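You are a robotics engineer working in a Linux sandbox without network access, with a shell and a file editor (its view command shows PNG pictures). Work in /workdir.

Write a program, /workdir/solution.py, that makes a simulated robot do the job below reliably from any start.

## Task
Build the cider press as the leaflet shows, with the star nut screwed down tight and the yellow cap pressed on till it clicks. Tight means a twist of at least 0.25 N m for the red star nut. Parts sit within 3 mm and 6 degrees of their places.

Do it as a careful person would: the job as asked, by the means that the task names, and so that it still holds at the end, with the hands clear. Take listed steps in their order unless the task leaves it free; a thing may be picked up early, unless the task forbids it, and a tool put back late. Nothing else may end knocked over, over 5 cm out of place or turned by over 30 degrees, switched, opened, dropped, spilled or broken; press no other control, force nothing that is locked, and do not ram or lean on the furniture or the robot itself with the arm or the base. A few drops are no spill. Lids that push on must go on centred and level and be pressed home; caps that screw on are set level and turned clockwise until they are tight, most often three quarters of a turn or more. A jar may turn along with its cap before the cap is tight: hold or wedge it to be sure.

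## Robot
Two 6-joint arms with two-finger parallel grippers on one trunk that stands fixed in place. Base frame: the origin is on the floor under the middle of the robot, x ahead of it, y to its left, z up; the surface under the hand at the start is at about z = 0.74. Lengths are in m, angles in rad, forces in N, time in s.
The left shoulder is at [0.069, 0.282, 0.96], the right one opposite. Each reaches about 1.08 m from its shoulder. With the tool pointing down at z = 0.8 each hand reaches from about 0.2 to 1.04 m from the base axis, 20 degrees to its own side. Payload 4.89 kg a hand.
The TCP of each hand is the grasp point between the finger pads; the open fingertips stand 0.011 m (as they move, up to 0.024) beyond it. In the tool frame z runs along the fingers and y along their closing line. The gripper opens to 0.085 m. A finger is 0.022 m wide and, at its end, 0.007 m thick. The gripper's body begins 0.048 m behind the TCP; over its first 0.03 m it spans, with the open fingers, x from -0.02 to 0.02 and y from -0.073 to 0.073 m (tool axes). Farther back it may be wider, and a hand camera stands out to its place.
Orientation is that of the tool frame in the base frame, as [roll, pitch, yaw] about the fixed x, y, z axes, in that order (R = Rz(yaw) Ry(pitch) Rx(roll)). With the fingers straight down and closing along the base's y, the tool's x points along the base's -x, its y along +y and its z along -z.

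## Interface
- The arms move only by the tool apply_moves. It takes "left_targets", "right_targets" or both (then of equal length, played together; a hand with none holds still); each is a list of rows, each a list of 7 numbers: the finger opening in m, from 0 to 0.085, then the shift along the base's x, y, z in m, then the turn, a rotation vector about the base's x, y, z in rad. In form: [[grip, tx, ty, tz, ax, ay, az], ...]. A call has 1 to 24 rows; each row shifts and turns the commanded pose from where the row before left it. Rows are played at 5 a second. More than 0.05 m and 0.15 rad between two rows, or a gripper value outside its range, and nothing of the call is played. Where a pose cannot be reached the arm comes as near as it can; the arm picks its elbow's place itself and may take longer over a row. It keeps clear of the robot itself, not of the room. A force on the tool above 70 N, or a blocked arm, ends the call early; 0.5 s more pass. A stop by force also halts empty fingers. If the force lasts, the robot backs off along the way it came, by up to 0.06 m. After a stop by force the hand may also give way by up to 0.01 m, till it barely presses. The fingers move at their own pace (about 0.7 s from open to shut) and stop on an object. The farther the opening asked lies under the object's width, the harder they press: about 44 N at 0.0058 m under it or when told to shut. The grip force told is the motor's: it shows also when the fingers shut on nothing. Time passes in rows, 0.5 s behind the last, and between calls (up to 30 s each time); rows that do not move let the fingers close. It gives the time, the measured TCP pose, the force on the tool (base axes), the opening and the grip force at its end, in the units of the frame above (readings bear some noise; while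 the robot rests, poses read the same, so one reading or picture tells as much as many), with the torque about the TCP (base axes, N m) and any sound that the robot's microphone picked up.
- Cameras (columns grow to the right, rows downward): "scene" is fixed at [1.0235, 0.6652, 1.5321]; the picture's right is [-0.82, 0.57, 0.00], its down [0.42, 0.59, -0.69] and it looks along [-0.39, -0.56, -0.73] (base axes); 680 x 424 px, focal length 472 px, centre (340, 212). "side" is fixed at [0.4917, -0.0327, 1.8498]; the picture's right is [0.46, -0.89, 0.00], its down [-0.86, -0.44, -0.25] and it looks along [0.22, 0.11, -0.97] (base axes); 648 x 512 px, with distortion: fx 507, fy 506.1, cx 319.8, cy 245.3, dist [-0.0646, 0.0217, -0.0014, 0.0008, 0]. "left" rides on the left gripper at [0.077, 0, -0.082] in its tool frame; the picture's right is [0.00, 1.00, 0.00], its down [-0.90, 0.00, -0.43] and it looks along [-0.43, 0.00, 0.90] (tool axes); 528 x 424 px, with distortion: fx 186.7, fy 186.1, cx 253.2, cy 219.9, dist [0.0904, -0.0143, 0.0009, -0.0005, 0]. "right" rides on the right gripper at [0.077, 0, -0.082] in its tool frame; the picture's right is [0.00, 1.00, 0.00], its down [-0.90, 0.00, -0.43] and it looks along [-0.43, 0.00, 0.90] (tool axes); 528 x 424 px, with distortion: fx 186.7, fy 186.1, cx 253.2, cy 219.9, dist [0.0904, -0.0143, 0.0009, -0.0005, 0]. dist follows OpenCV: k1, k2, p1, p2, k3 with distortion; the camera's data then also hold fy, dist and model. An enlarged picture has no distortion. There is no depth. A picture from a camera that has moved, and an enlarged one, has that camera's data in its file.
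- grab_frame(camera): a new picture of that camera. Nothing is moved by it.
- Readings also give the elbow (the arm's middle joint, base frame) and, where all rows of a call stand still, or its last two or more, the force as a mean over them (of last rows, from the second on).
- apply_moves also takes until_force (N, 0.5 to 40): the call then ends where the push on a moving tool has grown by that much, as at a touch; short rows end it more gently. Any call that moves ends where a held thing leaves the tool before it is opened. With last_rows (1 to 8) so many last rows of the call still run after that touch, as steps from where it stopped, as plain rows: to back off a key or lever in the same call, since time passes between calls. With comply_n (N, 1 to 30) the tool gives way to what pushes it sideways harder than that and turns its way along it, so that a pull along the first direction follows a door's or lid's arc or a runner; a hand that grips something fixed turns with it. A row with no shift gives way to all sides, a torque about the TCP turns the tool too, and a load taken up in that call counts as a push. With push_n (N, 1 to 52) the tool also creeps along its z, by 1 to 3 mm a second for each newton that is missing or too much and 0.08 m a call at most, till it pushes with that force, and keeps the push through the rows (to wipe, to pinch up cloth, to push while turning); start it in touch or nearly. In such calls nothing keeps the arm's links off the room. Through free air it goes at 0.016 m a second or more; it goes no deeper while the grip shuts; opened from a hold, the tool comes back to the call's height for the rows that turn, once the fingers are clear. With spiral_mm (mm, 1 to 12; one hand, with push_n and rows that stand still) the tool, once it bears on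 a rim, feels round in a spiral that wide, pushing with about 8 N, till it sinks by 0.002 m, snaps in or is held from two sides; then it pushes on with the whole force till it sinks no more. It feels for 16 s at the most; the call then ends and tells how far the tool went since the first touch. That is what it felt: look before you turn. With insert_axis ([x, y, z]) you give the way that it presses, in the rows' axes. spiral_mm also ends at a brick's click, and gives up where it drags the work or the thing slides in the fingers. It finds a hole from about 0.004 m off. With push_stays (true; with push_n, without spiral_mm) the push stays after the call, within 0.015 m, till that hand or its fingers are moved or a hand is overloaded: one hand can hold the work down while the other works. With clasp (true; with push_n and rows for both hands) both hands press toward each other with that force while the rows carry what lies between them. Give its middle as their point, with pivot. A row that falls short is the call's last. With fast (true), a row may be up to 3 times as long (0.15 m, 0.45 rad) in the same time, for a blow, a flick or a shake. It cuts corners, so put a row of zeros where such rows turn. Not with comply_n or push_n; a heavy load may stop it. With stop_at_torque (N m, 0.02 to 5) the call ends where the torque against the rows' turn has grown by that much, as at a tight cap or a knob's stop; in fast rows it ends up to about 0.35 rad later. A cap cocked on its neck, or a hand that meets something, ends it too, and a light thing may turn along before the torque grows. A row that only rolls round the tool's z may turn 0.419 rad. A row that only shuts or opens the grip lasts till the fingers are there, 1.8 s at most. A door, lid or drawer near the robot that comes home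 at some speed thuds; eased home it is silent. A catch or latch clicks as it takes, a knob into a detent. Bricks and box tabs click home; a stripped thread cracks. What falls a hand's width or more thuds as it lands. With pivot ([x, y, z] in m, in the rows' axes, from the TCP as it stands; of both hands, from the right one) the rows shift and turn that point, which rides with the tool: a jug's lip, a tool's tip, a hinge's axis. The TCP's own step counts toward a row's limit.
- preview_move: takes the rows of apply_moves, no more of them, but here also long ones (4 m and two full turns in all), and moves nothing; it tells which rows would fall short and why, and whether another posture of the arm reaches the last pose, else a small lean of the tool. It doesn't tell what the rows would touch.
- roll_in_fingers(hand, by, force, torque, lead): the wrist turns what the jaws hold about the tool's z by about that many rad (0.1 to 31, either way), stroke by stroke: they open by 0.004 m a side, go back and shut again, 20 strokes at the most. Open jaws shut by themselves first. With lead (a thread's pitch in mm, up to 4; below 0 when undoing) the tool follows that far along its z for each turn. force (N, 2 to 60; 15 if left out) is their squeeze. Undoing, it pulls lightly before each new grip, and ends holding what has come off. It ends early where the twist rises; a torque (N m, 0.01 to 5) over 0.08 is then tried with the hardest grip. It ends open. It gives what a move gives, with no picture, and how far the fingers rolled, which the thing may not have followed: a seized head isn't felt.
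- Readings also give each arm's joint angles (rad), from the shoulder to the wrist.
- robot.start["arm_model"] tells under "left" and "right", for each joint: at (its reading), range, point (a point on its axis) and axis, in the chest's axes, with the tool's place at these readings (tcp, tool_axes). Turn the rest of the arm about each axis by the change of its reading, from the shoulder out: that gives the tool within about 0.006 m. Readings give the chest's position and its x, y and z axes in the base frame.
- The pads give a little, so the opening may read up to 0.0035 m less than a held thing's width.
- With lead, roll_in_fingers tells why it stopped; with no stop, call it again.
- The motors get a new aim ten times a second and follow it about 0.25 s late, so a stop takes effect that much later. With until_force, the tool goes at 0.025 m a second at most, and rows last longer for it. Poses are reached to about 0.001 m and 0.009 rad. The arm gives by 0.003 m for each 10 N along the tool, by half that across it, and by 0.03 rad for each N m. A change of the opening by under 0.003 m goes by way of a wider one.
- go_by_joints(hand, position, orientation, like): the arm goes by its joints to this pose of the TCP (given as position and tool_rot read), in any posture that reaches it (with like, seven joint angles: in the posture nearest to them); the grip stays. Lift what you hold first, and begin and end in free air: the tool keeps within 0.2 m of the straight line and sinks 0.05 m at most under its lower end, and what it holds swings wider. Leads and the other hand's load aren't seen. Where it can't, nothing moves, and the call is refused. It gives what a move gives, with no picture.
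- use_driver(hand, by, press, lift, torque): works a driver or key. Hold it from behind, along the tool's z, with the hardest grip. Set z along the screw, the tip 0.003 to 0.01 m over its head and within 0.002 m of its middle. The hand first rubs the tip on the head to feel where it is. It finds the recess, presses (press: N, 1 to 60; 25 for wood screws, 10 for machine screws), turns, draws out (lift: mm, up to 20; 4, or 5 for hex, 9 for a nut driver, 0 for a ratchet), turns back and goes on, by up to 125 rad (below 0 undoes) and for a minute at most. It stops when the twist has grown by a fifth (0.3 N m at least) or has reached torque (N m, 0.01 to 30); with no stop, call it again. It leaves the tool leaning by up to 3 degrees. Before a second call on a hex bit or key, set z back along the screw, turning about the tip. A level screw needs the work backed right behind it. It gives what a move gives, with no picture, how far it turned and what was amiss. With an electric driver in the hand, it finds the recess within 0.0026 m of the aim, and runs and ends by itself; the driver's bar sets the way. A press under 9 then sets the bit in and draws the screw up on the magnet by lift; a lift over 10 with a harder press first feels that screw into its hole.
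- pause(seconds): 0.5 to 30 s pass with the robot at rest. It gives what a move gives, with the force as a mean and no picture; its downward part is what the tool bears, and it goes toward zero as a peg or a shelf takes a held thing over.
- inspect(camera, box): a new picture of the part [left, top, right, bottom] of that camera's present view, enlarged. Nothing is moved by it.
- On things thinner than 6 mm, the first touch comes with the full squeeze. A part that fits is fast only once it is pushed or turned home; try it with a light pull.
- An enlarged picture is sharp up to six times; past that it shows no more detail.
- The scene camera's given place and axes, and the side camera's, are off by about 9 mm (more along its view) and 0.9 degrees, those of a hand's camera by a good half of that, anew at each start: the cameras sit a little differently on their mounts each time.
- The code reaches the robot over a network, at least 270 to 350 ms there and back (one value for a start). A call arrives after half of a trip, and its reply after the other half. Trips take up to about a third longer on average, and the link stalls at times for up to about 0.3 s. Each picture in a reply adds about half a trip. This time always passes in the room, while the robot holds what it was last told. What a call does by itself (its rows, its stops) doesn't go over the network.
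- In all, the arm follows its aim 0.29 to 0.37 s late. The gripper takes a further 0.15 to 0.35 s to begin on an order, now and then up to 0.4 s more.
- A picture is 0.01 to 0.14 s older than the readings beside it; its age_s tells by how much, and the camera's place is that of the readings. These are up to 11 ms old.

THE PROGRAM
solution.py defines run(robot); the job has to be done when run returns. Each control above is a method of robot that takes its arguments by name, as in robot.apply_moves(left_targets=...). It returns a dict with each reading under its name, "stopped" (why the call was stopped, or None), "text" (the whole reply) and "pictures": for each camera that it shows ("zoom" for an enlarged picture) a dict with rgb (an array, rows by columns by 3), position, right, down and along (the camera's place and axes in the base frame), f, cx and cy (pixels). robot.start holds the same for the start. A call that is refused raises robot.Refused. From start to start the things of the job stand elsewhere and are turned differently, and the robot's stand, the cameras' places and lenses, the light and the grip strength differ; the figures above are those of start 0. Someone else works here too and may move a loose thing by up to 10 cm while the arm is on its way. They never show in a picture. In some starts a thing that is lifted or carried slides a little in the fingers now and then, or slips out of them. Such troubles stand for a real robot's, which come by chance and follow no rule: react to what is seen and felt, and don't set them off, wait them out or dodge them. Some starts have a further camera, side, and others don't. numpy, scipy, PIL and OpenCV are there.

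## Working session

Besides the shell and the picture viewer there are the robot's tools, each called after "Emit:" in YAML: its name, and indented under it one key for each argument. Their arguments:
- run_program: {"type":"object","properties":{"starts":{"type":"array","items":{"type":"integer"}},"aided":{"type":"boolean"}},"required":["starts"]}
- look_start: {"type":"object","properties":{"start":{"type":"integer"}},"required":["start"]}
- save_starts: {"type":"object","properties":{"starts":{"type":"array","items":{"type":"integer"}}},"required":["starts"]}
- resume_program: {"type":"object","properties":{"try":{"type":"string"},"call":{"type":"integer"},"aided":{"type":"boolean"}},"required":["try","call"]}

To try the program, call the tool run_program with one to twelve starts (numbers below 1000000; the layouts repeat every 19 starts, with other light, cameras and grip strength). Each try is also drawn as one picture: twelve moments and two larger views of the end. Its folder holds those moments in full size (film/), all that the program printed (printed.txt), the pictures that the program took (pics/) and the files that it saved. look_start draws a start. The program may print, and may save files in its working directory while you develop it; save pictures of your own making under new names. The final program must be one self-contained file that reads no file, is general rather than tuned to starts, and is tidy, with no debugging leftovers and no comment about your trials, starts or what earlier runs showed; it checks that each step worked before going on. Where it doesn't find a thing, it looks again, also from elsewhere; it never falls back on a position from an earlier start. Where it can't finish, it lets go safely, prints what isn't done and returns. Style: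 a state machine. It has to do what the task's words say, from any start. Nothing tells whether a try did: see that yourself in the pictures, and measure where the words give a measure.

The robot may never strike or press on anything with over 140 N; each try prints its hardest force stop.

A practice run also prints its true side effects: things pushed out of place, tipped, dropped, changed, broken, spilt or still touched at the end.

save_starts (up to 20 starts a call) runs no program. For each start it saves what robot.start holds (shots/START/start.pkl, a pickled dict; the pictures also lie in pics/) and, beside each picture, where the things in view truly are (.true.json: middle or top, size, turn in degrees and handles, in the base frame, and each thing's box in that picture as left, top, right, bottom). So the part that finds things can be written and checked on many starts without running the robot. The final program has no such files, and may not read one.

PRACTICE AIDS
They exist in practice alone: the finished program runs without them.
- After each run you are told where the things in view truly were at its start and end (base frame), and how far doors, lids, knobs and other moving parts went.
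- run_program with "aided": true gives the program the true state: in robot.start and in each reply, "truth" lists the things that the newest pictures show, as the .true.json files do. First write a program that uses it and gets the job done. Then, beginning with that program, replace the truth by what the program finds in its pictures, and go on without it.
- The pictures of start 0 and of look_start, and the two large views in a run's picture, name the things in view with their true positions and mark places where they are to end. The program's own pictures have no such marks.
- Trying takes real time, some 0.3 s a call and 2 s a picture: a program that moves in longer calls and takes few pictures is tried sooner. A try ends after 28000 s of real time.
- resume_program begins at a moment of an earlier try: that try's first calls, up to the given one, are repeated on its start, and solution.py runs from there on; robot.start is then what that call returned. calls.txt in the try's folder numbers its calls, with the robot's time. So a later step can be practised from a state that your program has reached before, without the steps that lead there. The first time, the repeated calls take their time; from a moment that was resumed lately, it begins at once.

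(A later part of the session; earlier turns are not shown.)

```bash
cd /workdir && cat src/d_arm.py src/e_steps.py
```

```text
# ---------------------------------------------------------------- arms

UPPER_ARM, FOREARM, WRIST_SIDE, WRIST_AHEAD, HAND = 0.425, 0.392, 0.134, 0.1, 0.242
ROW_SHIFT, ROW_TURN, MAX_ROWS, MAX_ROLL = 0.045, 0.135, 24, 2.8


class Trouble(Exception):
    """Something did not go as planned; the state machine decides what follows."""


class NoWay(Trouble):
    """A move was not begun, for want of reach or room."""


def eased(length):
    """Fractions of a way of so many rows, with a gentle start and end."""
    count = int(np.ceil(length + min(1.2, length)))
    ranks = np.arange(count) + 0.5
    speeds = np.minimum(1, np.minimum(ranks, count - ranks) / 1.25)
    return np.cumsum(speeds) / speeds.sum()


def rows_for(change):
    return max(norm(change[:3]) / ROW_SHIFT, norm(change[3:]) / ROW_TURN, 1e-6)


class Rig:
    """The robot and its newest readings."""

    def __init__(self, robot):
        self.robot, self.now, self.heard = robot, dict(robot.start), []
        self.arms = [Arm(self, "left", 1), Arm(self, "right", -1)]

    def call(self, control, **arguments):
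        try:
            reply = getattr(self.robot, control)(**arguments)
        except self.robot.Refused as refusal:
            raise Trouble(f"the robot refused: {refusal}") from refusal
        self.now.update(reply)
        self.heard += [line for line in reply["text"].splitlines() if "heard" in line]
        return reply

    def clicked(self):
        return any("snap" in line or "click" in line for line in self.heard)

    def play(self, moves, **options):
        """Plays each arm's rows together and tells why they ended early, if they did."""
        count = max(map(len, moves.values()))
        calls = -(-count // MAX_ROWS)
        for part in np.array_split(np.arange(count), calls):
            targets = {f"{arm.name}_targets": [[float(arm.grip), *map(float, rows[k] if k < len(rows) else np.zeros(6))]
                                               for k in part] for arm, rows in moves.items()}
            self.call("apply_moves", **targets, **options)
            for arm in moves:
                arm.check_load()
            if self.now["stopped"]:
                return self.now["stopped"]
        return None


class Arm:
    """One arm with its gripper and camera.

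    Its joints are swing, shoulder, elbow and the tool's pitch, side lean and roll.
    """

    def __init__(self, rig, name, side):
        self.rig, self.name, self.side = rig, name, side
        self.base = np.array([0.06, 0.42 * side, 0.96])
        self.rest = shift(0.40, 0.68 * side, 1.16) @ spin(z=0.5 * side) @ DOWN
        self.optics = rig.now["pictures"][name]
        self.lens = Lens()
        self.grip = OPEN
        self.load, self.hold, self.held_width = None, None, None

    def reading(self, name):
        return np.array(self.rig.now[f"{self.name}_{name}"], float)

    @property
    def pose(self):
        return pose_of(self.reading("position"), Rotation.from_euler("xyz", self.reading("tool_rot")).as_rotvec())

    @property
    def width(self):
        return float(np.clip(self.reading("width"), 0, OPEN))

    @property
    def roll(self):
        return self.solve(self.pose, slack=0.5)[5]

    def heading(self, point):
        """The direction in which the arm reaches for a point."""
        reach = point[:2] - self.base[:2]
        return np.arctan2(reach[1], reach[0]) + self.side * np.arcsin(min(1, WRIST_SIDE / norm(reach)))

    def solve(self, pose, slack=0.0):
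        """The joints for a tool pose, or None if it is out of reach."""
        wrist = pose[:3, 3] - HAND * pose[:3, 2]
        swing = self.heading(wrist)
        back = spin(z=-swing)[:3, :3]
        axes, (ahead, _, up) = back @ (pose @ DOWN)[:3, :3], back @ (wrist - self.base)
        pitch, lean, roll = np.arctan2(axes[0, 2], axes[2, 2]), -np.arcsin(axes[1, 2]), np.arctan2(*axes[1, :2])
        ahead, up = ahead - WRIST_AHEAD * np.cos(pitch), up + WRIST_AHEAD * np.sin(pitch)
        cosine = (ahead ** 2 + up ** 2 - UPPER_ARM ** 2 - FOREARM ** 2) / (2 * UPPER_ARM * FOREARM)
        elbow = np.arccos(np.clip(cosine, -1, 1))
        if not (0.25 - slack < elbow < 2.6 + slack and abs(roll) < MAX_ROLL + slack and abs(lean) < 1 + slack):
            return None
        shoulder = np.arctan2(ahead, up) - np.arctan2(FOREARM * np.sin(elbow), UPPER_ARM + FOREARM * np.cos(elbow))
        return np.array([swing, shoulder, elbow, pitch, lean, roll])

    def frames(self, joints):
        """The tool's pose and points along the forearm and the wrist."""
        swing, shoulder, elbow, pitch, lean, roll = joints
        bend = UPPER_ARM * np.array([np.sin(shoulder), 0, np.cos(shoulder)])
        end = bend + FOREARM * np.array([np.sin(shoulder + elbow), 0, np.cos(shoulder + elbow)])
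        across = end - (0, self.side * WRIST_SIDE, 0)
        wrist = across + WRIST_AHEAD * np.array([np.cos(pitch), 0, -np.sin(pitch)])
        base = pose_of(self.base, (0, 0, swing))
        tool = base @ pose_of(wrist, (0, pitch, 0)) @ spin(x=lean) @ spin(z=roll) @ DOWN @ shift(z=HAND)
        chain = [(bend + end) / 2, end, across, wrist]
        return tool, carry(base, np.vstack([np.linspace(a, b, 5) for a, b in zip(chain, chain[1:])]))

    def room(self, joints, scene, width, limit=0.02, loaded=False):
        """How far the arm, and its load if asked, stays from the things of a scene."""
        tool, bones = self.frames(joints)
        for thing, place in [*scene, BENCH]:
            limit = min(limit, thing.distance(carry(inv(place), bones), 0.1) - 0.065)
        scene = [*scene, BENCH, TRUNK]
        limit = clearance(gripper(width), tool, scene, limit)
        return clearance(self.load, tool @ self.hold, scene, limit) if loaded and self.load else limit

    def reachable(self, pose):
        """The pose, drawn toward the arm's base as far as its reach requires."""
        inward = np.r_[unit(self.base[:2] - pose[:2, 3]), 0]
        for distance in np.arange(0, 0.4, 0.015):
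            nearer = pose_of(inward * distance) @ pose
            if self.solve(nearer) is not None:
                return nearer
        return None

    def routes(self, start, goal):
        """Ways between two postures, from the straight one to ever higher and wider ones."""
        yield [start, goal]
        ends = [self.frames(joints)[0] for joints in (start, goal)]
        top = max(end[2, 3] for end in ends)
        for swerve in (0.0, 0.1, -0.1, 0.2, -0.2):
            for height in np.arange(top, max(top + 0.05, 1.26), 0.03):
                raised = [self.reachable(shift(z=height - end[2, 3]) @ end) for end in ends]
                if all(pose is not None for pose in raised):
                    first, last = (self.solve(pose) for pose in raised)
                    detour = [(first + last) / 2 + (swerve * self.side, 0, 0, 0, 0, 0)] if swerve else []
                    yield [start, first, *detour, last, goal]

    def route(self, start, goal, scene):
        """The postures of a way that keeps clear of the scene."""
        width = self.width if self.load else max(self.width, self.grip)
        ends = [(self.frames(joints)[0][:3, 3], self.room(joints, scene, width, loaded=True))
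                for joints in (start, goal)]
        best, least = None, -np.inf
        for corners in self.routes(start, goal):
            margin = 0.0
            samples = np.vstack([np.linspace(a, b, int(2.5 * self.length(a, b)) + 2)[1:]
                                 for a, b in zip(corners, corners[1:])])[:-1]
            for joints in samples[np.argsort(np.arange(len(samples)) % 5, kind="stable")]:
                place = self.frames(joints)[0][:3, 3]
                wanted = min(0.018, *(room - 0.004 + 0.3 * norm((place - end)[:2]) for end, room in ends))
                margin = min(margin, self.room(joints, scene, width, loaded=True) - wanted)
                if margin <= least:
                    break
            if margin > least:
                best, least = corners, margin
            if least >= 0:
                break
        if least < -0.012:
            raise NoWay(f"the {self.name} arm finds no clear way")
        return best

    def length(self, start, goal):
        """How many rows a straight way between two postures takes."""
        poses = [self.frames(joints)[0] for joints in np.linspace(start, goal, 9)]
        return 8 * max(rows_for(gap(a, b)) for a, b in zip(poses, poses[1:]))

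    def rows_to(self, pose, scene):
        start, goal = self.solve(self.pose, slack=0.5), self.solve(pose, slack=0.1)
        if start is None or goal is None:
            raise NoWay(f"a place is out of the {self.name} arm's reach")
        corners = self.route(start, goal, scene)
        poses = [self.pose] + [self.frames(a + (b - a) * part)[0] for a, b in zip(corners, corners[1:])
                               if norm(b - a) > 1e-4 for part in eased(self.length(a, b))]
        return [gap(a, b) for a, b in zip(poses, poses[1:])]

    def play(self, rows, **options):
        stop = self.rig.play({self: rows}, **options)
        if stop and not options:
            raise Trouble(f"the {self.name} arm was stopped: {stop}")
        return stop

    def travel(self, pose, scene):
        """Goes to a pose by a clear way and comes to rest there."""
        self.play(self.rows_to(pose, scene) + [np.zeros(6)] * 2)
        if norm(gap(self.pose, pose)[:3]) > 0.012:
            raise Trouble(f"the {self.name} arm fell short of its aim")

    def glide(self, *poses, pace=1.0, rest=1):
        """Goes straight from pose to pose."""
        rows = []
        for start, end in zip((self.pose, *poses), poses):
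            change = gap(start, end)
            rows += [change * part for part in np.diff(eased(rows_for(change) / pace), prepend=0)]
        self.play(rows + [np.zeros(6)] * rest)

    def turn(self, angle, **options):
        """Turns about the vertical, anticlockwise as seen from above."""
        count = int(abs(angle) / ROW_TURN) + 1
        return self.play([(0, 0, 0, 0, 0, angle / count)] * count, **options)

    def feel_down(self, steps, force, aside=(0, 0)):
        """Sinks by these steps, the first of them slanted; true if a touch of that force ended it."""
        rows = np.outer(steps, (0, 0, -1, 0, 0, 0))
        rows[0, :2] = aside
        return bool(self.play(rows, until_force=force))

    def set_grip(self, width):
        self.grip = width
        self.play([np.zeros(6)])

    def close_on(self, width):
        self.set_grip(0.0)
        if abs(self.width - width + 0.0005) > 0.0025:
            raise Trouble("the fingers did not close on it")

    def take(self, body):
        self.load, self.held_width = body, self.width

    def let_go(self, width):
        self.load = None
        self.set_grip(width)

    def check_load(self):
        if self.load and (self.width < self.held_width - 0.006 or "left the tool" in (self.rig.now["stopped"] or "")):
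            self.load = None
            raise Trouble(f"the {self.name} hand lost what it held")

    def picture(self, points):
        """An enlarged picture that shows these points."""
        local = carry(inv(self.pose @ self.lens.mount), points)
        rays = np.clip(local[:, :2] / np.maximum(local[:, 2:], 0.02), -1.2, 1.2)
        optics, size = self.optics, np.array(self.optics["rgb"].shape[1::-1])
        pixels = rays * (1 + optics["dist"][0] * dot(rays, rays))[:, None] * optics["f"] + (optics["cx"], optics["cy"])
        half = size / 2 * np.clip(((np.ptp(pixels, axis=0) + 8) / size).max(), 1 / 6, 0.8)
        middle = np.clip((pixels.min(0) + pixels.max(0)) / 2, half, size - half)
        reply = self.rig.call("inspect", camera=self.name, box=[int(value) for value in (*middle - half, *middle + half)])
        return View(reply["pictures"]["zoom"], self.lens, self.pose, self.width)

    def look_at(self, point, radius, height, scene, turn=0.0, lean=0.0):
        """Goes above a point and takes a picture of its surroundings."""
        for extra in (0.0, 0.04, 0.08, 0.13):
            pose = self.reachable(pose_of(point, (0, 0, self.heading(point) + turn)) @ spin(y=-lean)
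                                  @ shift(z=height + extra) @ DOWN)
            if pose is not None and self.room(self.solve(pose), scene, OPEN) >= 0.02:
                self.travel(pose, scene)
                return self.picture(point + np.c_[polygon(radius, 12), np.zeros(12)])
        raise NoWay(f"the {self.name} camera finds no place to look from")


# ---------------------------------------------------------------- steps and grasps

Grasp = namedtuple("Grasp", "tool width opening early cost")
Move = namedtuple("Move", "arm grasp taken seated")

# A part, its seat and how it gets there. turns are the ways in which it may sit, entries the
# heights above the seat at which it may first touch something, and gate is the shift from the
# seat to where it is brought first, clear of everything.
Step = namedtuple("Step", "name body seat turns entries gate grasps")

# Where a fallen part can be pinched: a point, the heading across the closing line, and the width.
PINCHES = {
    STRAINER: [((0, 0, 0.026), 0, 0.012), ((0, 0, 0.011), 0, 0.028)],
    FOOT: [((0.061, 0, 0.008), 90, 0.022)],
    STAVE: [((0, 0, height), heading, width) for height in (0.088, 0.065) for heading, width in ((0, 0.029), (90, 0.011))],
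    HOOP: [((0.087, 0, 0.008), 0, 0.018)] + [(at[:3, 3] + (0, 0, 0.011), 90 + yaw_of(at) / DEG, 0.017)
                                             for at in around(8, 0.065)[1:4]],
    PLATE: [((0, 0, 0.072), 0, 0.034)],
    BLOCK: [((along, 0, 0.011), 0, 0.036) for along in (0, 0.035)],
    THRUST: [((0, 0, 0.005), 0, 0.034)],
    NUT: [((0, 0, 0.015), 0, 0.076), ((0.03, 0, 0.016), 0, 0.01)],
    CAP: [((0, 0, 0.009), 0, 0.0196)]}


def grasps(at, width, depth, tilts, headings=(0,), slack=0.014, early=0.0, cost=0.0):
    """Ways to pinch a part from above, with the pads' hold centred below a point of its top.

    A positive tilt points the fingers along the heading, with the camera low behind them.
    early is how far above its seat the part has to be let go.
    """
    pad = np.array(list(itertools.product(np.linspace(-0.011, 0.011, 12), [0], np.linspace(-0.037, 0, 20))))
    found = []
    for heading, tilt in itertools.product(headings, tilts):
        hand = spin(y=-tilt * DEG) @ DOWN
        points = carry(hand, pad + (0, 0, fingertip(width)))
        rise = -depth - points[:, 2].min()
        along = -points[points[:, 2] + rise < 0, 0].mean()
        found.append(Grasp(pose_of(at, (0, 0, heading * DEG)) @ shift(along, 0, rise) @ hand,
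                           width, min(OPEN, width + slack), early, cost + abs(tilt) / 60))
    return found


def grasps_as_it_lies(body, pose):
    """Ways to pinch a part from above, in whatever pose it is."""
    frames = [(turn @ pose_of(at, (0, 0, heading * DEG)), width)
              for at, heading, width in PINCHES[body] for turn in body.alike[::len(body.turns)]]
    if body is BLOCK:
        frames += [(shift(along, 0, 0.011) @ spin(x=np.pi / 2), 0.022) for along in (0, 0.035, -0.035)]
    found = []
    for frame, width in frames:
        up = (pose @ frame)[2, :3]
        upright = frame @ spin(y=np.arctan2(up[0], up[2]))
        for depth, slack, cost in ((0.015, 0.014, 0.0), (0.009, 0.014, 0.3), (0.009, 0.007, 0.6)):
            found += [grasp._replace(tool=upright @ grasp.tool) for grasp in
                      grasps((0, 0, 0.005), width, depth, range(-56, 57, 8), (0, 180), slack, cost=cost)]
    return [grasp for grasp in found if (pose @ grasp.tool)[2, 2] < -0.5
            and clearance(gripper(grasp.opening), grasp.tool, [(body, HERE)], 0.002) > 0.001]


def leaflet_steps():
    slanted = (0, 15, -15, 30, -30)
    stave_grasps = [grasp for along in (0.0, 0.004, -0.004) for grasp in grasps(
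        (0, along, 0.1), 0.011, 0.02, (30, 36, 42, -30, -36, -42), [90], slack=0.010, cost=50 * abs(along))]

    def step(name, body, seat, entries, ways, gate=None):
        return Step(name, body, seat, body.turns, entries, shift(z=entries[0] + 0.012) if gate is None else gate, ways)

    def threaded(name, body, height, ways, *entries):
        return step(name, body, shift(z=height), [SPINDLE_TOP - height, SHOULDER + 0.002 - height, *entries], ways)

    return [
        step("strainer", STRAINER, SPOUT @ shift(z=0.0345), [0.0205, 0.01],
             grasps((0, 0, 0.0335), 0.012, 0.012, slanted)),
        step("foot ring", FOOT, shift(z=FLOOR), [0.006],
             grasps((0.061, 0, 0.016), 0.022, 0.0125, (-36, -42, 36, 42), (90, -90), slack=0.01, early=0.0035),
             shift(z=0.183)),
        *(step("stave", STAVE, slot @ shift(z=FLOOR), [0.016], stave_grasps, shift(0.02, 0, 0.112)) for slot in SLOTS),
        step("top hoop", HOOP, shift(z=0.132), [0.013],
             grasps((0.089, 0, 0.016), 0.018, 0.013, slanted)
             + grasps((0.089, 0, 0.016), 0.018, 0.013, slanted, [180], cost=1.0), shift(z=0.096)),
        threaded("pressing plate", PLATE, 0.061,
                 grasps((0, 0, 0.089), 0.034, 0.024, (24, 30, 36, -24, -30, -36), slack=0.01, early=0.002), 0.087),
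        threaded("pressure block", BLOCK, 0.150, grasps((0, 0, 0.022), 0.036, 0.015, slanted)),
        threaded("thrust ring", THRUST, 0.172, grasps((0, 0, 0.010), 0.034, 0.008, slanted)),
        threaded("star nut", NUT, 0.182, grasps((0, 0, 0.0215), 0.076, 0.014, [0], early=0.01)),
        threaded("yellow cap", CAP, 0.206, grasps((0, 0, 0.018), 0.0196, 0.014, slanted, early=0.001))]


def detour(body, spot, rest, ways):
    """The step that puts a part down on the table, turned from upright by rest."""
    rest = shift(z=-carry(rest, body.hull)[:, 2].min()) @ pose_of(-carry(rest, body.middle) * (1, 1, 0)) @ rest
    return Step("detour", body, shift(*spot, TABLE), [turn @ rest for turn in around(ROUND)], [0.0], shift(z=0.025), ways)


def misplacement(body, pose, seat):
    """How far a part is from a seat: sideways, in height and in angle."""
    relative = min((inv(seat) @ pose @ turn for turn in body.alike), key=lambda pose: norm(turn_of(pose)))
    angle = lean_of(relative) if body.round or body is NUT else norm(turn_of(relative))
    return np.array([norm(relative[:2, 3]), np.abs(carry(relative, body.hull) - body.hull)[:, 2].max(), angle])


def awkwardness(joints):
    elbow, pitch, lean, roll = joints[2:]
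    return (0.15 * abs(roll) + 2 * max(0, abs(roll) - 2.4) + 3 * max(0, 0.6 - elbow)
            + 3 * max(0, elbow - 2.3) + 0.3 * abs(lean) + 0.5 * max(0, pitch))


def easiest(arm, grasp, poses, rise, scene):
    """The cost and the number of the pose at which the arm can best hold a part."""
    options = []
    for number, tool in enumerate(pose @ grasp.tool for pose in poses):
        postures = [arm.solve(shift(z=height) @ tool) for height in (0, rise) if tool[2, 2] < -0.45]
        if postures and all(joints is not None for joints in postures):
            options.append((max(map(awkwardness, postures)), number, postures[0]))
    best = (np.inf, None)
    for cost, number, joints in sorted(options, key=lambda option: option[0]):
        if cost < best[0]:
            room = min(arm.room(joints, scene, width, 0.005) for width in (grasp.width, grasp.opening))
            if room > 0.0003:
                best = min(best, (cost + 250 * (0.005 - room), number))
    return best


def plan_move(arms, step, starts, seat, scene, failed=()):
    """Chooses the arm and the grasp, one of the part's like poses and the turn at which it is seated.

    No starts are given for a part that is already held.
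    """
    best, least = None, np.inf
    seats = [seat @ turn for turn in step.turns]
    for arm, grasp in sorted(itertools.product(arms, step.grasps), key=lambda pair: pair[1].cost):
        cost = grasp.cost + 2 * max(0, -arm.side * (starts or seats)[0][1, 3]) + sum(
            arm is move.arm and np.allclose(grasp.tool, move.grasp.tool) for move in failed)
        if cost >= least:
            continue
        picking, taken = easiest(arm, grasp, starts, 0.05, scene) if starts else (0, None)
        if cost + picking >= least:
            continue
        placing, seated = easiest(arm, grasp, [shift(z=grasp.early) @ pose for pose in seats],
                                  step.gate[2, 3] - grasp.early, scene)
        if cost + picking + placing < least:
            best, least = Move(arm, grasp, taken, step.turns[seated]), cost + picking + placing
    return best
```

```bash
cd /workdir && sed -n 1,300p src/f_job.py
```

```text
# ---------------------------------------------------------------- the job

RECOGNISED = 0.5
SEATED = np.array([0.003, 0.003, 6 * DEG])
TIGHT = 0.5
STROKE_END = -2.2
BETWEEN_WINGS = grasps((0, 0, 0.0215), 0.044, 0.014, [0], [45])[0]
WING_PLAY = 0.12
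MAX_TRIES = 8
NUDGES = np.array([(0, 0), (0, 0), (1, 0), (-1, 0), (0, 1), (0, -1)]) * 0.0015
STILL = np.zeros(6)


class Moved(Trouble):
    """The press or the rack is not where it was."""

    def __init__(self, name, things):
        super().__init__(f"the {name} is not where it was")
        self.things = things


class Part(Thing):
    """A part of the kit, its step of the leaflet, and what has gone wrong with it so far."""

    def __init__(self, step):
        super().__init__(step.body)
        self.step, self.tries, self.failed = step, 0, []
        self.loose = step.body in (NUT, CAP)


class Job:
    """The state machine. Each state is a method that returns the next state.

    part is the part whose turn it is. goal is what the hand is doing with it: its step
    of the leaflet, or a detour that puts it down on the table to be taken anew.
    """

    def __init__(self, robot):
        self.rig = Rig(robot)
        self.pan, self.rack, self.leaflet = Thing(PAN), Thing(RACK), Thing(LEAFLET)
        self.parts = [Part(step) for step in leaflet_steps()]
        self.foot = next(part for part in self.parts if part.body is FOOT)
        self.racked, self.built, self.spots, self.survey_views = [], [], [], []
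        self.part, self.goal, self.move, self.moved = self.parts[0], None, None, None

    def run(self):
        state = self.survey
        while state:
            try:
                state = state()
            except Trouble as trouble:
                print(f"{self.part.step.name if self.goal else 'survey'}: {trouble}")
                self.part.tries += 1
                if isinstance(trouble, Moved):
                    self.moved = trouble.things
                state = self.recover if self.part.tries < MAX_TRIES else self.give_up

    # What is where

    def scene(self, *without):
        things = [self.pan, self.rack, self.leaflet, *self.parts]
        return [thing for thing in things if thing.pose is not None and thing not in without]

    def seat_of(self, part):
        base = self.foot.pose @ shift(z=-FLOOR) if part.body is STAVE else self.pan.pose
        return base @ part.step.seat

    def seat(self):
        """Where the hand is to put the present part."""
        return self.goal.seat if self.on_detour() else self.seat_of(self.part)

    def on_detour(self):
        return self.goal is not self.part.step

    def aim(self, offset=HERE):
        """The tool's pose that holds the part at this offset from its seat."""
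        return self.seat() @ offset @ self.move.seated @ inv(self.move.arm.hold)

    def height(self):
        """How far the held part is above its seat."""
        return self.move.arm.pose[2, 3] - self.aim()[2, 3]

    def is_seated(self, part):
        limits = SEATED * min(1, 0.75 + 0.1 * part.tries)
        return (misplacement(part.body, part.pose, self.seat_of(part)) < limits).all()

    def is_in_press(self, part):
        """Whether a part is only left to be fastened or set straight."""
        limits = {NUT: (0.004, 0.02, 0.2), CAP: (0.004, 0.02, 0.2), HOOP: (0.006, 0.004, 4), BLOCK: (0.003, 0.004, 4)}
        return (misplacement(part.body, part.pose, self.seat_of(part)) < limits.get(part.body, 0)).all()

    def basket(self):
        """Points round the rim of the pan."""
        return carry(self.pan.pose, np.c_[polygon(0.095, 12), np.full(12, 0.055)])

    def track(self, views, things, freedom, span, extra=(), least=0.35):
        """Fits things as one to the views and moves them there if they are recognised.

        Staves in the press only follow, for they lean in their slots.
        """
        origin = things[0].pose
        firm = things[:1] + [thing for thing in things[1:] if thing.body is not STAVE or thing in self.racked]
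        found = fit(views, Group(origin, firm), origin, freedom, span, [*self.scene(*firm), *extra])
        if found.score < least or found.seen < 20:
            return False
        for thing in things:
            thing.pose = found.pose @ inv(origin) @ thing.pose
        return True

    def track_press(self, views, extra=()):
        press, freedom = [self.pan, *self.built], np.array([0.001, 0.001, 0.0006, 0.002, 0.002, 0.01])
        if not any(self.track(views, press, freedom * wider, 0.004 * wider, extra, 0.3) for wider in (1, 3)):
            raise Moved("press", press)

    # Looking

    def park(self, *arms):
        moves = {arm: arm.rows_to(arm.rest, self.scene()) for arm in arms if norm(gap(arm.pose, arm.rest)[:3]) > 0.05}
        if moves:
            self.rig.play(moves)

    def use(self, arm):
        self.park(*(other for other in self.rig.arms if other is not arm))
        return arm

    def sweep(self):
        """Pictures of the whole table, taken by both hands from above, and from elsewhere on each new try."""
        views, turn = [], 0.6 * (self.part.tries % 3)
        for x, y, z, lean in ((0.52, 0.17, 1.14, 0.12), (0.71, 0.19, 1.16, -0.2),
                              (0.73, 0.47, 1.16, -0.2), (0.52, 0.47, 1.14, 0.12)):
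            self.rig.play({arm: arm.rows_to(shift(x, y * arm.side, z) @ spin(y=lean) @ spin(z=turn * arm.side) @ DOWN,
                                            self.scene()) + [STILL] for arm in self.rig.arms})
            views += [arm.picture(carry(arm.pose @ CAMERA, np.array([(-0.6, -0.8, 1), (0.6, 0.14, 1)])))
                      for arm in self.rig.arms]
        return views

    def look_round(self, point, radius):
        """Pictures of a place from all sides."""
        arm = self.use(self.rig.arms[int(point[1] < 0)])
        arm.grip, views = OPEN, []
        for turn in (-2.2, -0.75, 0.75, 2.2):
            with suppress(NoWay):
                views.append(arm.look_at(point, radius, 0.2, self.scene(), turn, 0.25))
        if len(views) < 2:
            views.append(arm.look_at(point, radius, 0.25, self.scene(), 0.0, 0.45))
        return views

    def examine(self, part, point, hints):
        """Looks for a part close to a point; true if it is there."""
        reach = part.body.radius + 0.035
        views = self.look_round(point, reach)
        if norm(point[:2] - self.pan.pose[:2, 3]) < 0.1:
            with suppress(Moved):
                self.track_press(views)
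        volume = Volume(views, part.body.tint, self.scene(part), point - reach, point + reach, reach / 24)
        near = [pose for pose in hints if norm(carry(pose, part.body.middle) - point) < reach]
        for found in volume.locate(part.body, near)[:1]:
            if found.score > RECOGNISED - 0.08:
                part.pose = found.pose
                return True
        return False

    def search(self, part, hints=()):
        """Looks for a part where it was, then all over the table; true if it is found."""
        if part.pose is not None and self.examine(part, part.middle, [part.pose, *hints]):
            return True
        part.pose, scene = None, self.scene(part)
        self.park(*self.rig.arms)
        views = self.sweep()
        standing = Plan(views, 0.015).detect(part.body, scene)
        volume = Volume(views, part.body.tint, scene, (0.25, -0.7, 0), (1.1, 0.7, TABLE + 0.24), 0.006)
        poses = [standing.pose] * int(standing.score > RECOGNISED) + [found.pose for found in volume.locate(part.body)]
        places = []
        for pose in poses:
            point = carry(pose, part.body.middle)
            if len(places) < 3 and all(norm(point - place) > 0.04 for place in places):
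                places.append(point)
        places += [carry(pose, part.body.middle) for pose in hints[:1]]
        return any(self.examine(part, point, [*poses[:5], *hints]) for point in places)

    def relocate(self, things):
        """Finds the press or the rack again, with all that is in it."""
        first = things[0]
        if self.track(self.look_round(first.middle, 0.16), things, lying(0.005, 0.05, 0.001), 0.012):
            return
        self.park(*self.rig.arms)
        plan = Plan(self.sweep(), 0.05 if first is self.pan else 0.015)
        found = plan.detect(first.body, self.scene(*things))
        if found.score < 0.3:
            raise Trouble("the press or the rack is not in sight")
        change = min((found.pose @ turn @ inv(first.pose) for turn in first.body.turns), key=lambda pose: abs(yaw_of(pose)))
        for thing in things:
            thing.pose = change @ thing.pose

    def review(self, doubtful=False):
        """Looks how the part sits in the fingers and, if it goes there, where the press stands."""
        arm, body = self.move.arm, self.part.body
        held = Thing(body, arm.pose @ arm.hold)
        view = arm.picture(held.outline(0.015) if self.on_detour() else np.r_[held.outline(0.008), self.basket()])
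        held.pose = view.tool @ arm.hold
        pads = view.tool @ shift(z=fingertip(arm.width) - 0.008)
        firm, slid = (fit([view], body, held.pose, freedom, span, self.scene(), pads) for freedom, span in (
            ((0.0006, 0.0004, 0.0004, 0.006, 0.008, 0.006), 0.002), ((0.004, 0.0004, 0.004, 0.008, 0.08, 0.008), 0.012)))
        margin = 0.0 if doubtful else 0.08 if firm.seen > 68 else 0.25
        found = slid if slid.score > firm.score + margin and slid.seen > 0.8 * firm.seen else firm
        if found.score > 0.42:
            held.pose, arm.hold = found.pose, inv(view.tool) @ found.pose
        if not self.on_detour():
            self.track_press([view], [held])
            if body is STAVE:
                self.track([view], [self.foot], lying(0.0005, 0.01), 0.001, [held])

    # Planning and moving

    def plan_detour(self, arms, starts, ways, rests):
        """Plans to put the part down on a free spot of the table."""
        body, scene = self.part.body, self.scene(self.part)
        start = (starts[0] if starts else arms[0].pose)[:2, 3]
        spots = sorted(self.spots, key=lambda spot: norm(spot - start) + norm(spot - (0.55, 0)))
        free = [spot for spot in spots if all(
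            clearance(body, shift(*spot, TABLE) @ turn, scene, 0.06) >= 0.06 for turn in around(3))]
        for rest, spot in itertools.product(rests, free[:12:4] or spots):
            self.goal = detour(body, spot, rest, ways)
            move = plan_move(arms, self.goal, starts, self.seat(), scene, self.part.failed)
            if move:
                return move
        raise Trouble("no way to put it down is in reach")

    def plan_pick(self):
        """Plans to take the part straight to its seat or, if that can't be, to stand it up first."""
        part, arms, self.goal = self.part, self.rig.arms, self.part.step
        starts = [part.pose @ turn for turn in part.body.alike]
        move = plan_move(arms, part.step, starts, self.seat(), self.scene(part), part.failed)
        if not move:
            starts, side = [part.pose], spin(y=np.pi / 2) @ spin(z=np.pi / 4 * (part.body is NUT))
            flips = part.body.alike[::len(part.body.turns)]
            move = self.plan_detour(arms, starts, grasps_as_it_lies(part.body, part.pose),
                                    [*flips, *(side @ turn for turn in around(2))])
        part.pose = starts[move.taken]
        return move

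    def lift(self, arm):
        """Draws the hand and its load straight up till they are clear."""
        scene, rise = self.scene(), 0.03
        while rise < 0.2 and arm.load and clearance(arm.load, shift(z=rise) @ arm.pose @ arm.hold, scene) < 0.006:
            rise += 0.01
        arm.glide(shift(z=rise) @ arm.pose, pace=0.3, rest=0)

    def lower(self, aside):
        """Lowers the part along its way, slowly where it may touch; true if it got to the end or nearly."""
        goal, arm, early = self.goal, self.move.arm, self.move.grasp.early
        for attempt in range(4):
            height, steps = self.height(), [0.0005]
            while height > early - 0.008:
                nearest = min(height - entry for entry in (*goal.entries, early, -1) if height > entry - 0.004)
                steps.append(0.0015 if nearest < 0.0045 else min(0.04, nearest - 0.003))
                height -= steps[-1]
            arm.feel_down(steps, 6, aside)
            if self.height() < early + (min(0.008, min(goal.entries) / 2) if attempt else 0) + 0.002:
                return True
            if self.height() > goal.entries[0] - 0.002:
                return False
            aside = arm.reading("contact_force")[:2] / 6000
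        return False

    def reach_into_nut(self):
        """Turns the hand back above the nut and lowers the open fingers between its wings."""
        arm, nut, above = self.move.arm, self.part, shift(z=0.022)
        held = arm.pose @ arm.hold
        nut.pose = levelled(held, held[2, 3])
        if arm.grip == 0:
            arm.let_go(OPEN)
        offset = yaw_of(nut.pose @ BETWEEN_WINGS.tool @ inv(arm.pose))
        quarters = np.floor((2.75 - arm.roll - offset) / (np.pi / 2)) * np.pi / 2
        arm.glide(above @ nut.pose @ spin(z=-offset) @ BETWEEN_WINGS.tool, rest=0)
        arm.grip = BETWEEN_WINGS.width
        arm.play([(0, 0, 0, 0, 0, (offset + quarters) / 15)] * 15 + [STILL])
        nut.pose = nut.pose @ spin(z=quarters)
        if not self.track([arm.picture(nut.outline(0.01))], [nut], lying(0.001, 0.1, 0.002), 0.008):
            raise Trouble("it is not where it was")
        arm.glide(shift(z=0.017) @ nut.pose @ BETWEEN_WINGS.tool)
        if arm.feel_down([0.017], 6):
            raise Trouble("the fingers met its wings")
        arm.hold = inv(BETWEEN_WINGS.tool) @ spin(z=WING_PLAY)

    # States

    def survey(self):
        if self.part.tries == 0:
            self.rig.play({arm: [np.r_[0, 0, 0.04, 0, 0, 0]] * 2 for arm in self.rig.arms})
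        else:
            self.park(*self.rig.arms)
        self.survey_views = self.sweep()
        found = Plan(self.survey_views, 0.05).detect(PAN, [])
        if found.score < 0.35:
            raise Trouble("the pan is not in sight")
        self.pan.pose = found.pose
        return self.calibrate
```

```bash
cd /workdir && sed -n 300,561p src/f_job.py
```

```text
        return self.calibrate

    def calibrate(self):
        for arm in self.rig.arms:
            middle = self.pan.pose[:3, 3] + (0, 0, FLOOR)
            views = [self.use(arm).look_at(middle, 0.14, height, [self.pan], turn, lean)
                     for turn, height, lean in ((0.0, 0.285, 0.0), (1.7, 0.225, 0.0), (0.0, 0.215, 0.35), (-1.7, 0.225, 0.0))]
            self.pan.pose, score = calibrate(views, self.pan.pose)
            if score < 0.4:
                arm.lens.mount = CAMERA
                raise Trouble(f"the {arm.name} camera's views of the pan disagree")
        return self.take_stock

    def take_stock(self):
        score, pose = Plan(self.survey_views, 0.0).leaflet()
        self.leaflet.pose = pose if score > RECOGNISED else None
        plan = Plan(self.survey_views, 0.015)
        for thing in (self.rack, *self.parts):
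            thing.pose = None
        found = plan.detect(RACK, self.scene())
        if found.score < 0.4:
            raise Trouble("the rack is not in sight")
        self.rack.pose, self.racked = found.pose, [part for part in self.parts if part.body is STAVE]
        left = self.rig.arms[0].base[:2]
        steps = sorted((stave.step for stave in self.racked), key=lambda step: -norm((self.pan.pose @ step.seat)[:2, 3] - left))
        poses = sorted((found.pose @ slot for slot in RACK_SLOTS), key=lambda pose: norm(pose[:2, 3] - left))
        for stave, step, pose in zip(self.racked, steps, poses):
            stave.step, stave.pose = step, pose
        parts = [part for body in (FOOT, HOOP, PLATE, BLOCK, NUT, THRUST, CAP, STRAINER)
                 for part in self.parts if part.body is body]
        for part in parts:
            found = plan.detect(part.body, self.scene())
            part.pose = found.pose if found.score > RECOGNISED else None
        places = [thing.pose[:2, 3] for thing in (self.pan, self.rack, *parts) if thing.pose is not None]
        self.spots = [(a + b) / 2 for a, b in itertools.combinations_with_replacement(places, 2)]
        for part in parts:
            if part.pose is None:
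                self.search(part)
        return self.next_step

    def next_step(self):
        waiting = [part for part in self.parts if part not in self.built]
        if not waiting:
            return self.finish
        self.part, self.goal = waiting[0], waiting[0].step
        return self.find if self.part.pose is None or self.part.tries else self.audit

    def find(self):
        part = self.part
        if self.moved:
            self.relocate(self.moved)
            self.moved = None
            if part in self.racked:
                return self.pick
        if not self.search(part, [shift(z=height) @ self.seat_of(part) for height in (0, *part.step.entries)]):
            raise Trouble("it is not in sight")
        if part in self.racked:
            self.racked.remove(part)
        return self.accept if self.is_seated(part) and not part.loose else self.audit

    def audit(self):
        """Before the nut locks them: takes up again the parts that have been knocked out of place."""
        if self.part.body is not NUT or self.is_in_press(self.part):
            return self.pick
        views = self.look_round(self.pan.middle, 0.13)
        self.track_press(views)
        for part in [part for part in self.built if part.body in (STRAINER, HOOP, BLOCK) and part.tries < 4]:
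            turns = [HERE] if part.body.round else around(24)[:12]
            found = max((fit(views, part.body, part.pose @ turn, lying(0.002, 0.1, 0.001), 0.012, self.scene(part))
                         for turn in turns), key=lambda found: found.score)
            part.pose = found.pose
            if found.score < 0.4 or not self.is_seated(part):
                print(f"{part.step.name}: it seems to have shifted")
                part.tries += 1
                self.built.remove(part)
                return self.next_step
        return self.pick

    def pick(self):
        part, in_press = self.part, self.is_in_press(self.part)
        if in_press and part.loose:
            part.pose = levelled(self.seat_of(part) @ spin(z=yaw_of(inv(self.pan.pose) @ part.pose)), part.pose[2, 3])
        self.move = move = self.plan_pick()
        arm = self.use(move.arm)
        arm.grip = move.grasp.opening
        arm.travel(shift(z=0.045) @ part.pose @ move.grasp.tool, self.scene())
        view = arm.picture(part.outline(0.03 if part in self.racked else 0.012))
        if part in self.racked:
            if not self.track([view], [self.rack, *self.racked], lying(0.003, 0.04, 0.0007), 0.006, least=0.27):
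                raise Moved("rack", [self.rack, *self.racked])
            seen = self.track([view], [part], (0.0005, 0.0005, 0, 0.01, 0.01, 0.005), 0.002, least=0.25)
        else:
            standing = lean_of(part.pose) < 0.01
            seen = self.track([view], [part], lying(0.003, 0.04 * (not part.body.round), 0.0007) if standing
                              else (0.002, 0.002, 0.001, 0.01, 0.01, 0.02), 0.006)
        if not seen:
            raise Trouble("it is not where it was")
        target = part.pose @ move.grasp.tool
        arm.glide(shift(z=0.027) @ target, rest=0)
        if arm.feel_down([0.027], 8) and arm.pose[2, 3] > target[2, 3] + 0.003:
            raise Trouble("the fingers met something on their way down")
        arm.close_on(move.grasp.width)
        error = twist_of(inv(arm.pose) @ target) * (1, 0, 1, 0, 1, 0)
        arm.hold = pose_of(error[:3], error[3:]) @ inv(move.grasp.tool)
        if in_press and not self.on_detour():
            return {NUT: self.start_thread, CAP: self.press}.get(part.body, self.align)
        arm.take(part.body)
        part.pose = None
        if part in self.racked:
            self.racked.remove(part)
        self.lift(arm)
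        return self.put_down if self.on_detour() else self.place

    def place(self):
        step, arm = self.part.step, self.move.arm
        above = shift(z=step.entries[0] + 0.012)
        arm.travel(self.aim(step.gate), self.scene())
        if not np.allclose(step.gate, above):
            self.review()
            arm.glide(self.aim(above), pace=0.6)
        for attempt, nudge in enumerate(NUDGES):
            self.review(doubtful=attempt > 0)
            aim = self.aim(shift(*nudge, step.entries[0] + 0.003))
            arm.glide(aim)
            if step.body is CAP:
                if self.start_cap():
                    return self.press
            elif self.lower(gap(arm.pose, aim)[:2] * 0.8):
                return {NUT: self.start_thread, HOOP: self.align}.get(step.body, self.release)
            arm.glide(self.aim(shift(z=step.entries[0] + 0.006)), pace=0.5)
        raise Trouble("it does not go onto its seat")

    def put_down(self):
        arm = self.move.arm
        arm.travel(self.aim(self.goal.gate), self.scene())
        self.review(doubtful=True)
        arm.glide(self.aim(shift(z=0.008)))
        arm.feel_down([0.002] * 12, 4)
        self.part.pose = arm.pose @ arm.hold
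        arm.let_go(self.move.grasp.opening)
        self.part.pose = tidied(self.part.body, self.part.pose)
        arm.glide(shift(z=0.05) @ arm.pose, pace=0.5)
        return self.pick if lean_of(self.part.pose) == 0 else self.find

    def start_thread(self):
        arm = self.move.arm
        arm.load, self.part.pose = None, arm.pose @ arm.hold
        arm.turn(STROKE_END - arm.roll, push_n=5, stop_at_torque=0.3)
        return self.screw

    def screw(self):
        arm = self.move.arm
        for _ in range(12):
            self.reach_into_nut()
            if arm.turn(STROKE_END - arm.roll, stop_at_torque=0.3):
                if self.height() < 0.005:
                    return self.tighten
                arm.turn(min(2.0, 2.75 - arm.roll))
                arm.hold = inv(BETWEEN_WINGS.tool) @ spin(z=-WING_PLAY)
        raise Trouble("it does not run down its thread")

    def tighten(self):
        arm = self.move.arm
        arm.turn(0.15)
        if not arm.play([(0, 0, 0, 0, 0, -0.03)] * MAX_ROWS, stop_at_torque=TIGHT):
            raise Trouble("it does not get tight")
        self.part.loose = False
        return self.release

    def start_cap(self):
        """Feels the cap onto the tip of the spindle; true if it sank onto it."""
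        arm = self.move.arm
        self.rig.heard.clear()
        arm.feel_down([0.0015] * 12, 5)
        arm.play([STILL] * 5, push_n=20, spiral_mm=3, insert_axis=[0, 0, -1])
        return self.rig.clicked() or (self.height() < 0.005 and norm(gap(arm.pose, self.aim())[:2]) < 0.004)

    def press(self):
        arm = self.move.arm
        arm.load, self.part.pose = None, arm.pose @ arm.hold
        if not self.rig.clicked():
            arm.let_go(self.move.grasp.opening)
            above = self.seat() @ shift(z=0.035 + fingertip(0))
            arm.glide(shift(z=0.04) @ arm.pose, shift(*above[:3, 3]) @ spin(z=yaw_of(arm.pose @ DOWN)) @ DOWN, pace=0.5)
            arm.set_grip(0.0)
            arm.feel_down([0.002] * 12, 4)
        for force in (25, 35, 45):
            if not self.rig.clicked():
                arm.play([STILL] * 5, push_n=force)
        if not self.rig.clicked():
            raise Trouble("it does not click")
        self.part.loose = False
        return self.release

    def align(self):
        """Turns and centres a part that rests on its seat."""
        arm = self.move.arm
        angles = [yaw_of(inv(self.seat() @ turn) @ arm.pose @ arm.hold) for turn in self.goal.turns]
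        nearest = np.argmin(np.abs(angles))
        self.move = self.move._replace(seated=self.goal.turns[nearest])
        arm.glide(*(self.aim(spin(z=angle)) for angle in np.linspace(angles[nearest], 0, int(abs(angles[nearest]) / 0.1) + 2)[1:]))
        for _ in range(2):
            if norm(gap(arm.pose, self.aim())[:2]) > 0.0006:
                arm.glide(self.aim())
        return self.release

    def release(self):
        arm, seat = self.move.arm, self.seat()
        arm.let_go(self.move.grasp.opening)
        self.part.pose = seat @ spin(z=yaw_of(inv(seat) @ arm.pose @ arm.hold)) if self.part.body is NUT else seat
        arm.glide(shift(z=0.05) @ arm.pose, pace=0.5)
        return self.check

    def check(self):
        part = self.part
        view = self.move.arm.picture(np.r_[part.outline(0.015), self.basket()])
        self.track_press([view])
        tilt = 0.03 if part.body is STAVE else 0.015
        seen = self.track([view], [part], (0.001, 0.001, 0.002, tilt, tilt, 0 if part.body.round else 0.04), 0.005, least=0.4)
        if not (seen and self.is_seated(part)):
            raise Trouble("it does not seem to sit right")
        return self.accept

    def accept(self):
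        self.built.append(self.part)
        return self.next_step

    def recover(self):
        if not self.goal:
            return self.survey
        if self.move:
            arm = self.move.arm
            self.part.failed.append(self.move)
            if arm.grip == 0 and not arm.load:
                arm.let_go(min(OPEN, arm.width + 0.012))
            if arm.pose[2, 3] < 1.05 or arm.load:
                self.lift(arm)
            if arm.load:
                held = self.move.grasp._replace(tool=inv(arm.hold), early=0.0)
                self.move = self.plan_detour([arm], [], [held], [HERE, spin(y=np.pi / 2), spin(y=-np.pi / 2)])
                return self.put_down
        return self.find

    def give_up(self):
        for arm in self.rig.arms:
            with suppress(Trouble):
                if arm.load:
                    arm.feel_down([0.02] * 24, 5)
            with suppress(Trouble):
                if arm.grip == 0:
                    arm.let_go(min(OPEN, arm.width + 0.012))
                    self.lift(arm)
        print("Not done:", ", ".join(part.step.name for part in self.parts if part not in self.built))
        return self.finish

    def finish(self):
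        with suppress(Trouble):
            self.park(*self.rig.arms)


def run(robot):
    Job(robot).run()
```

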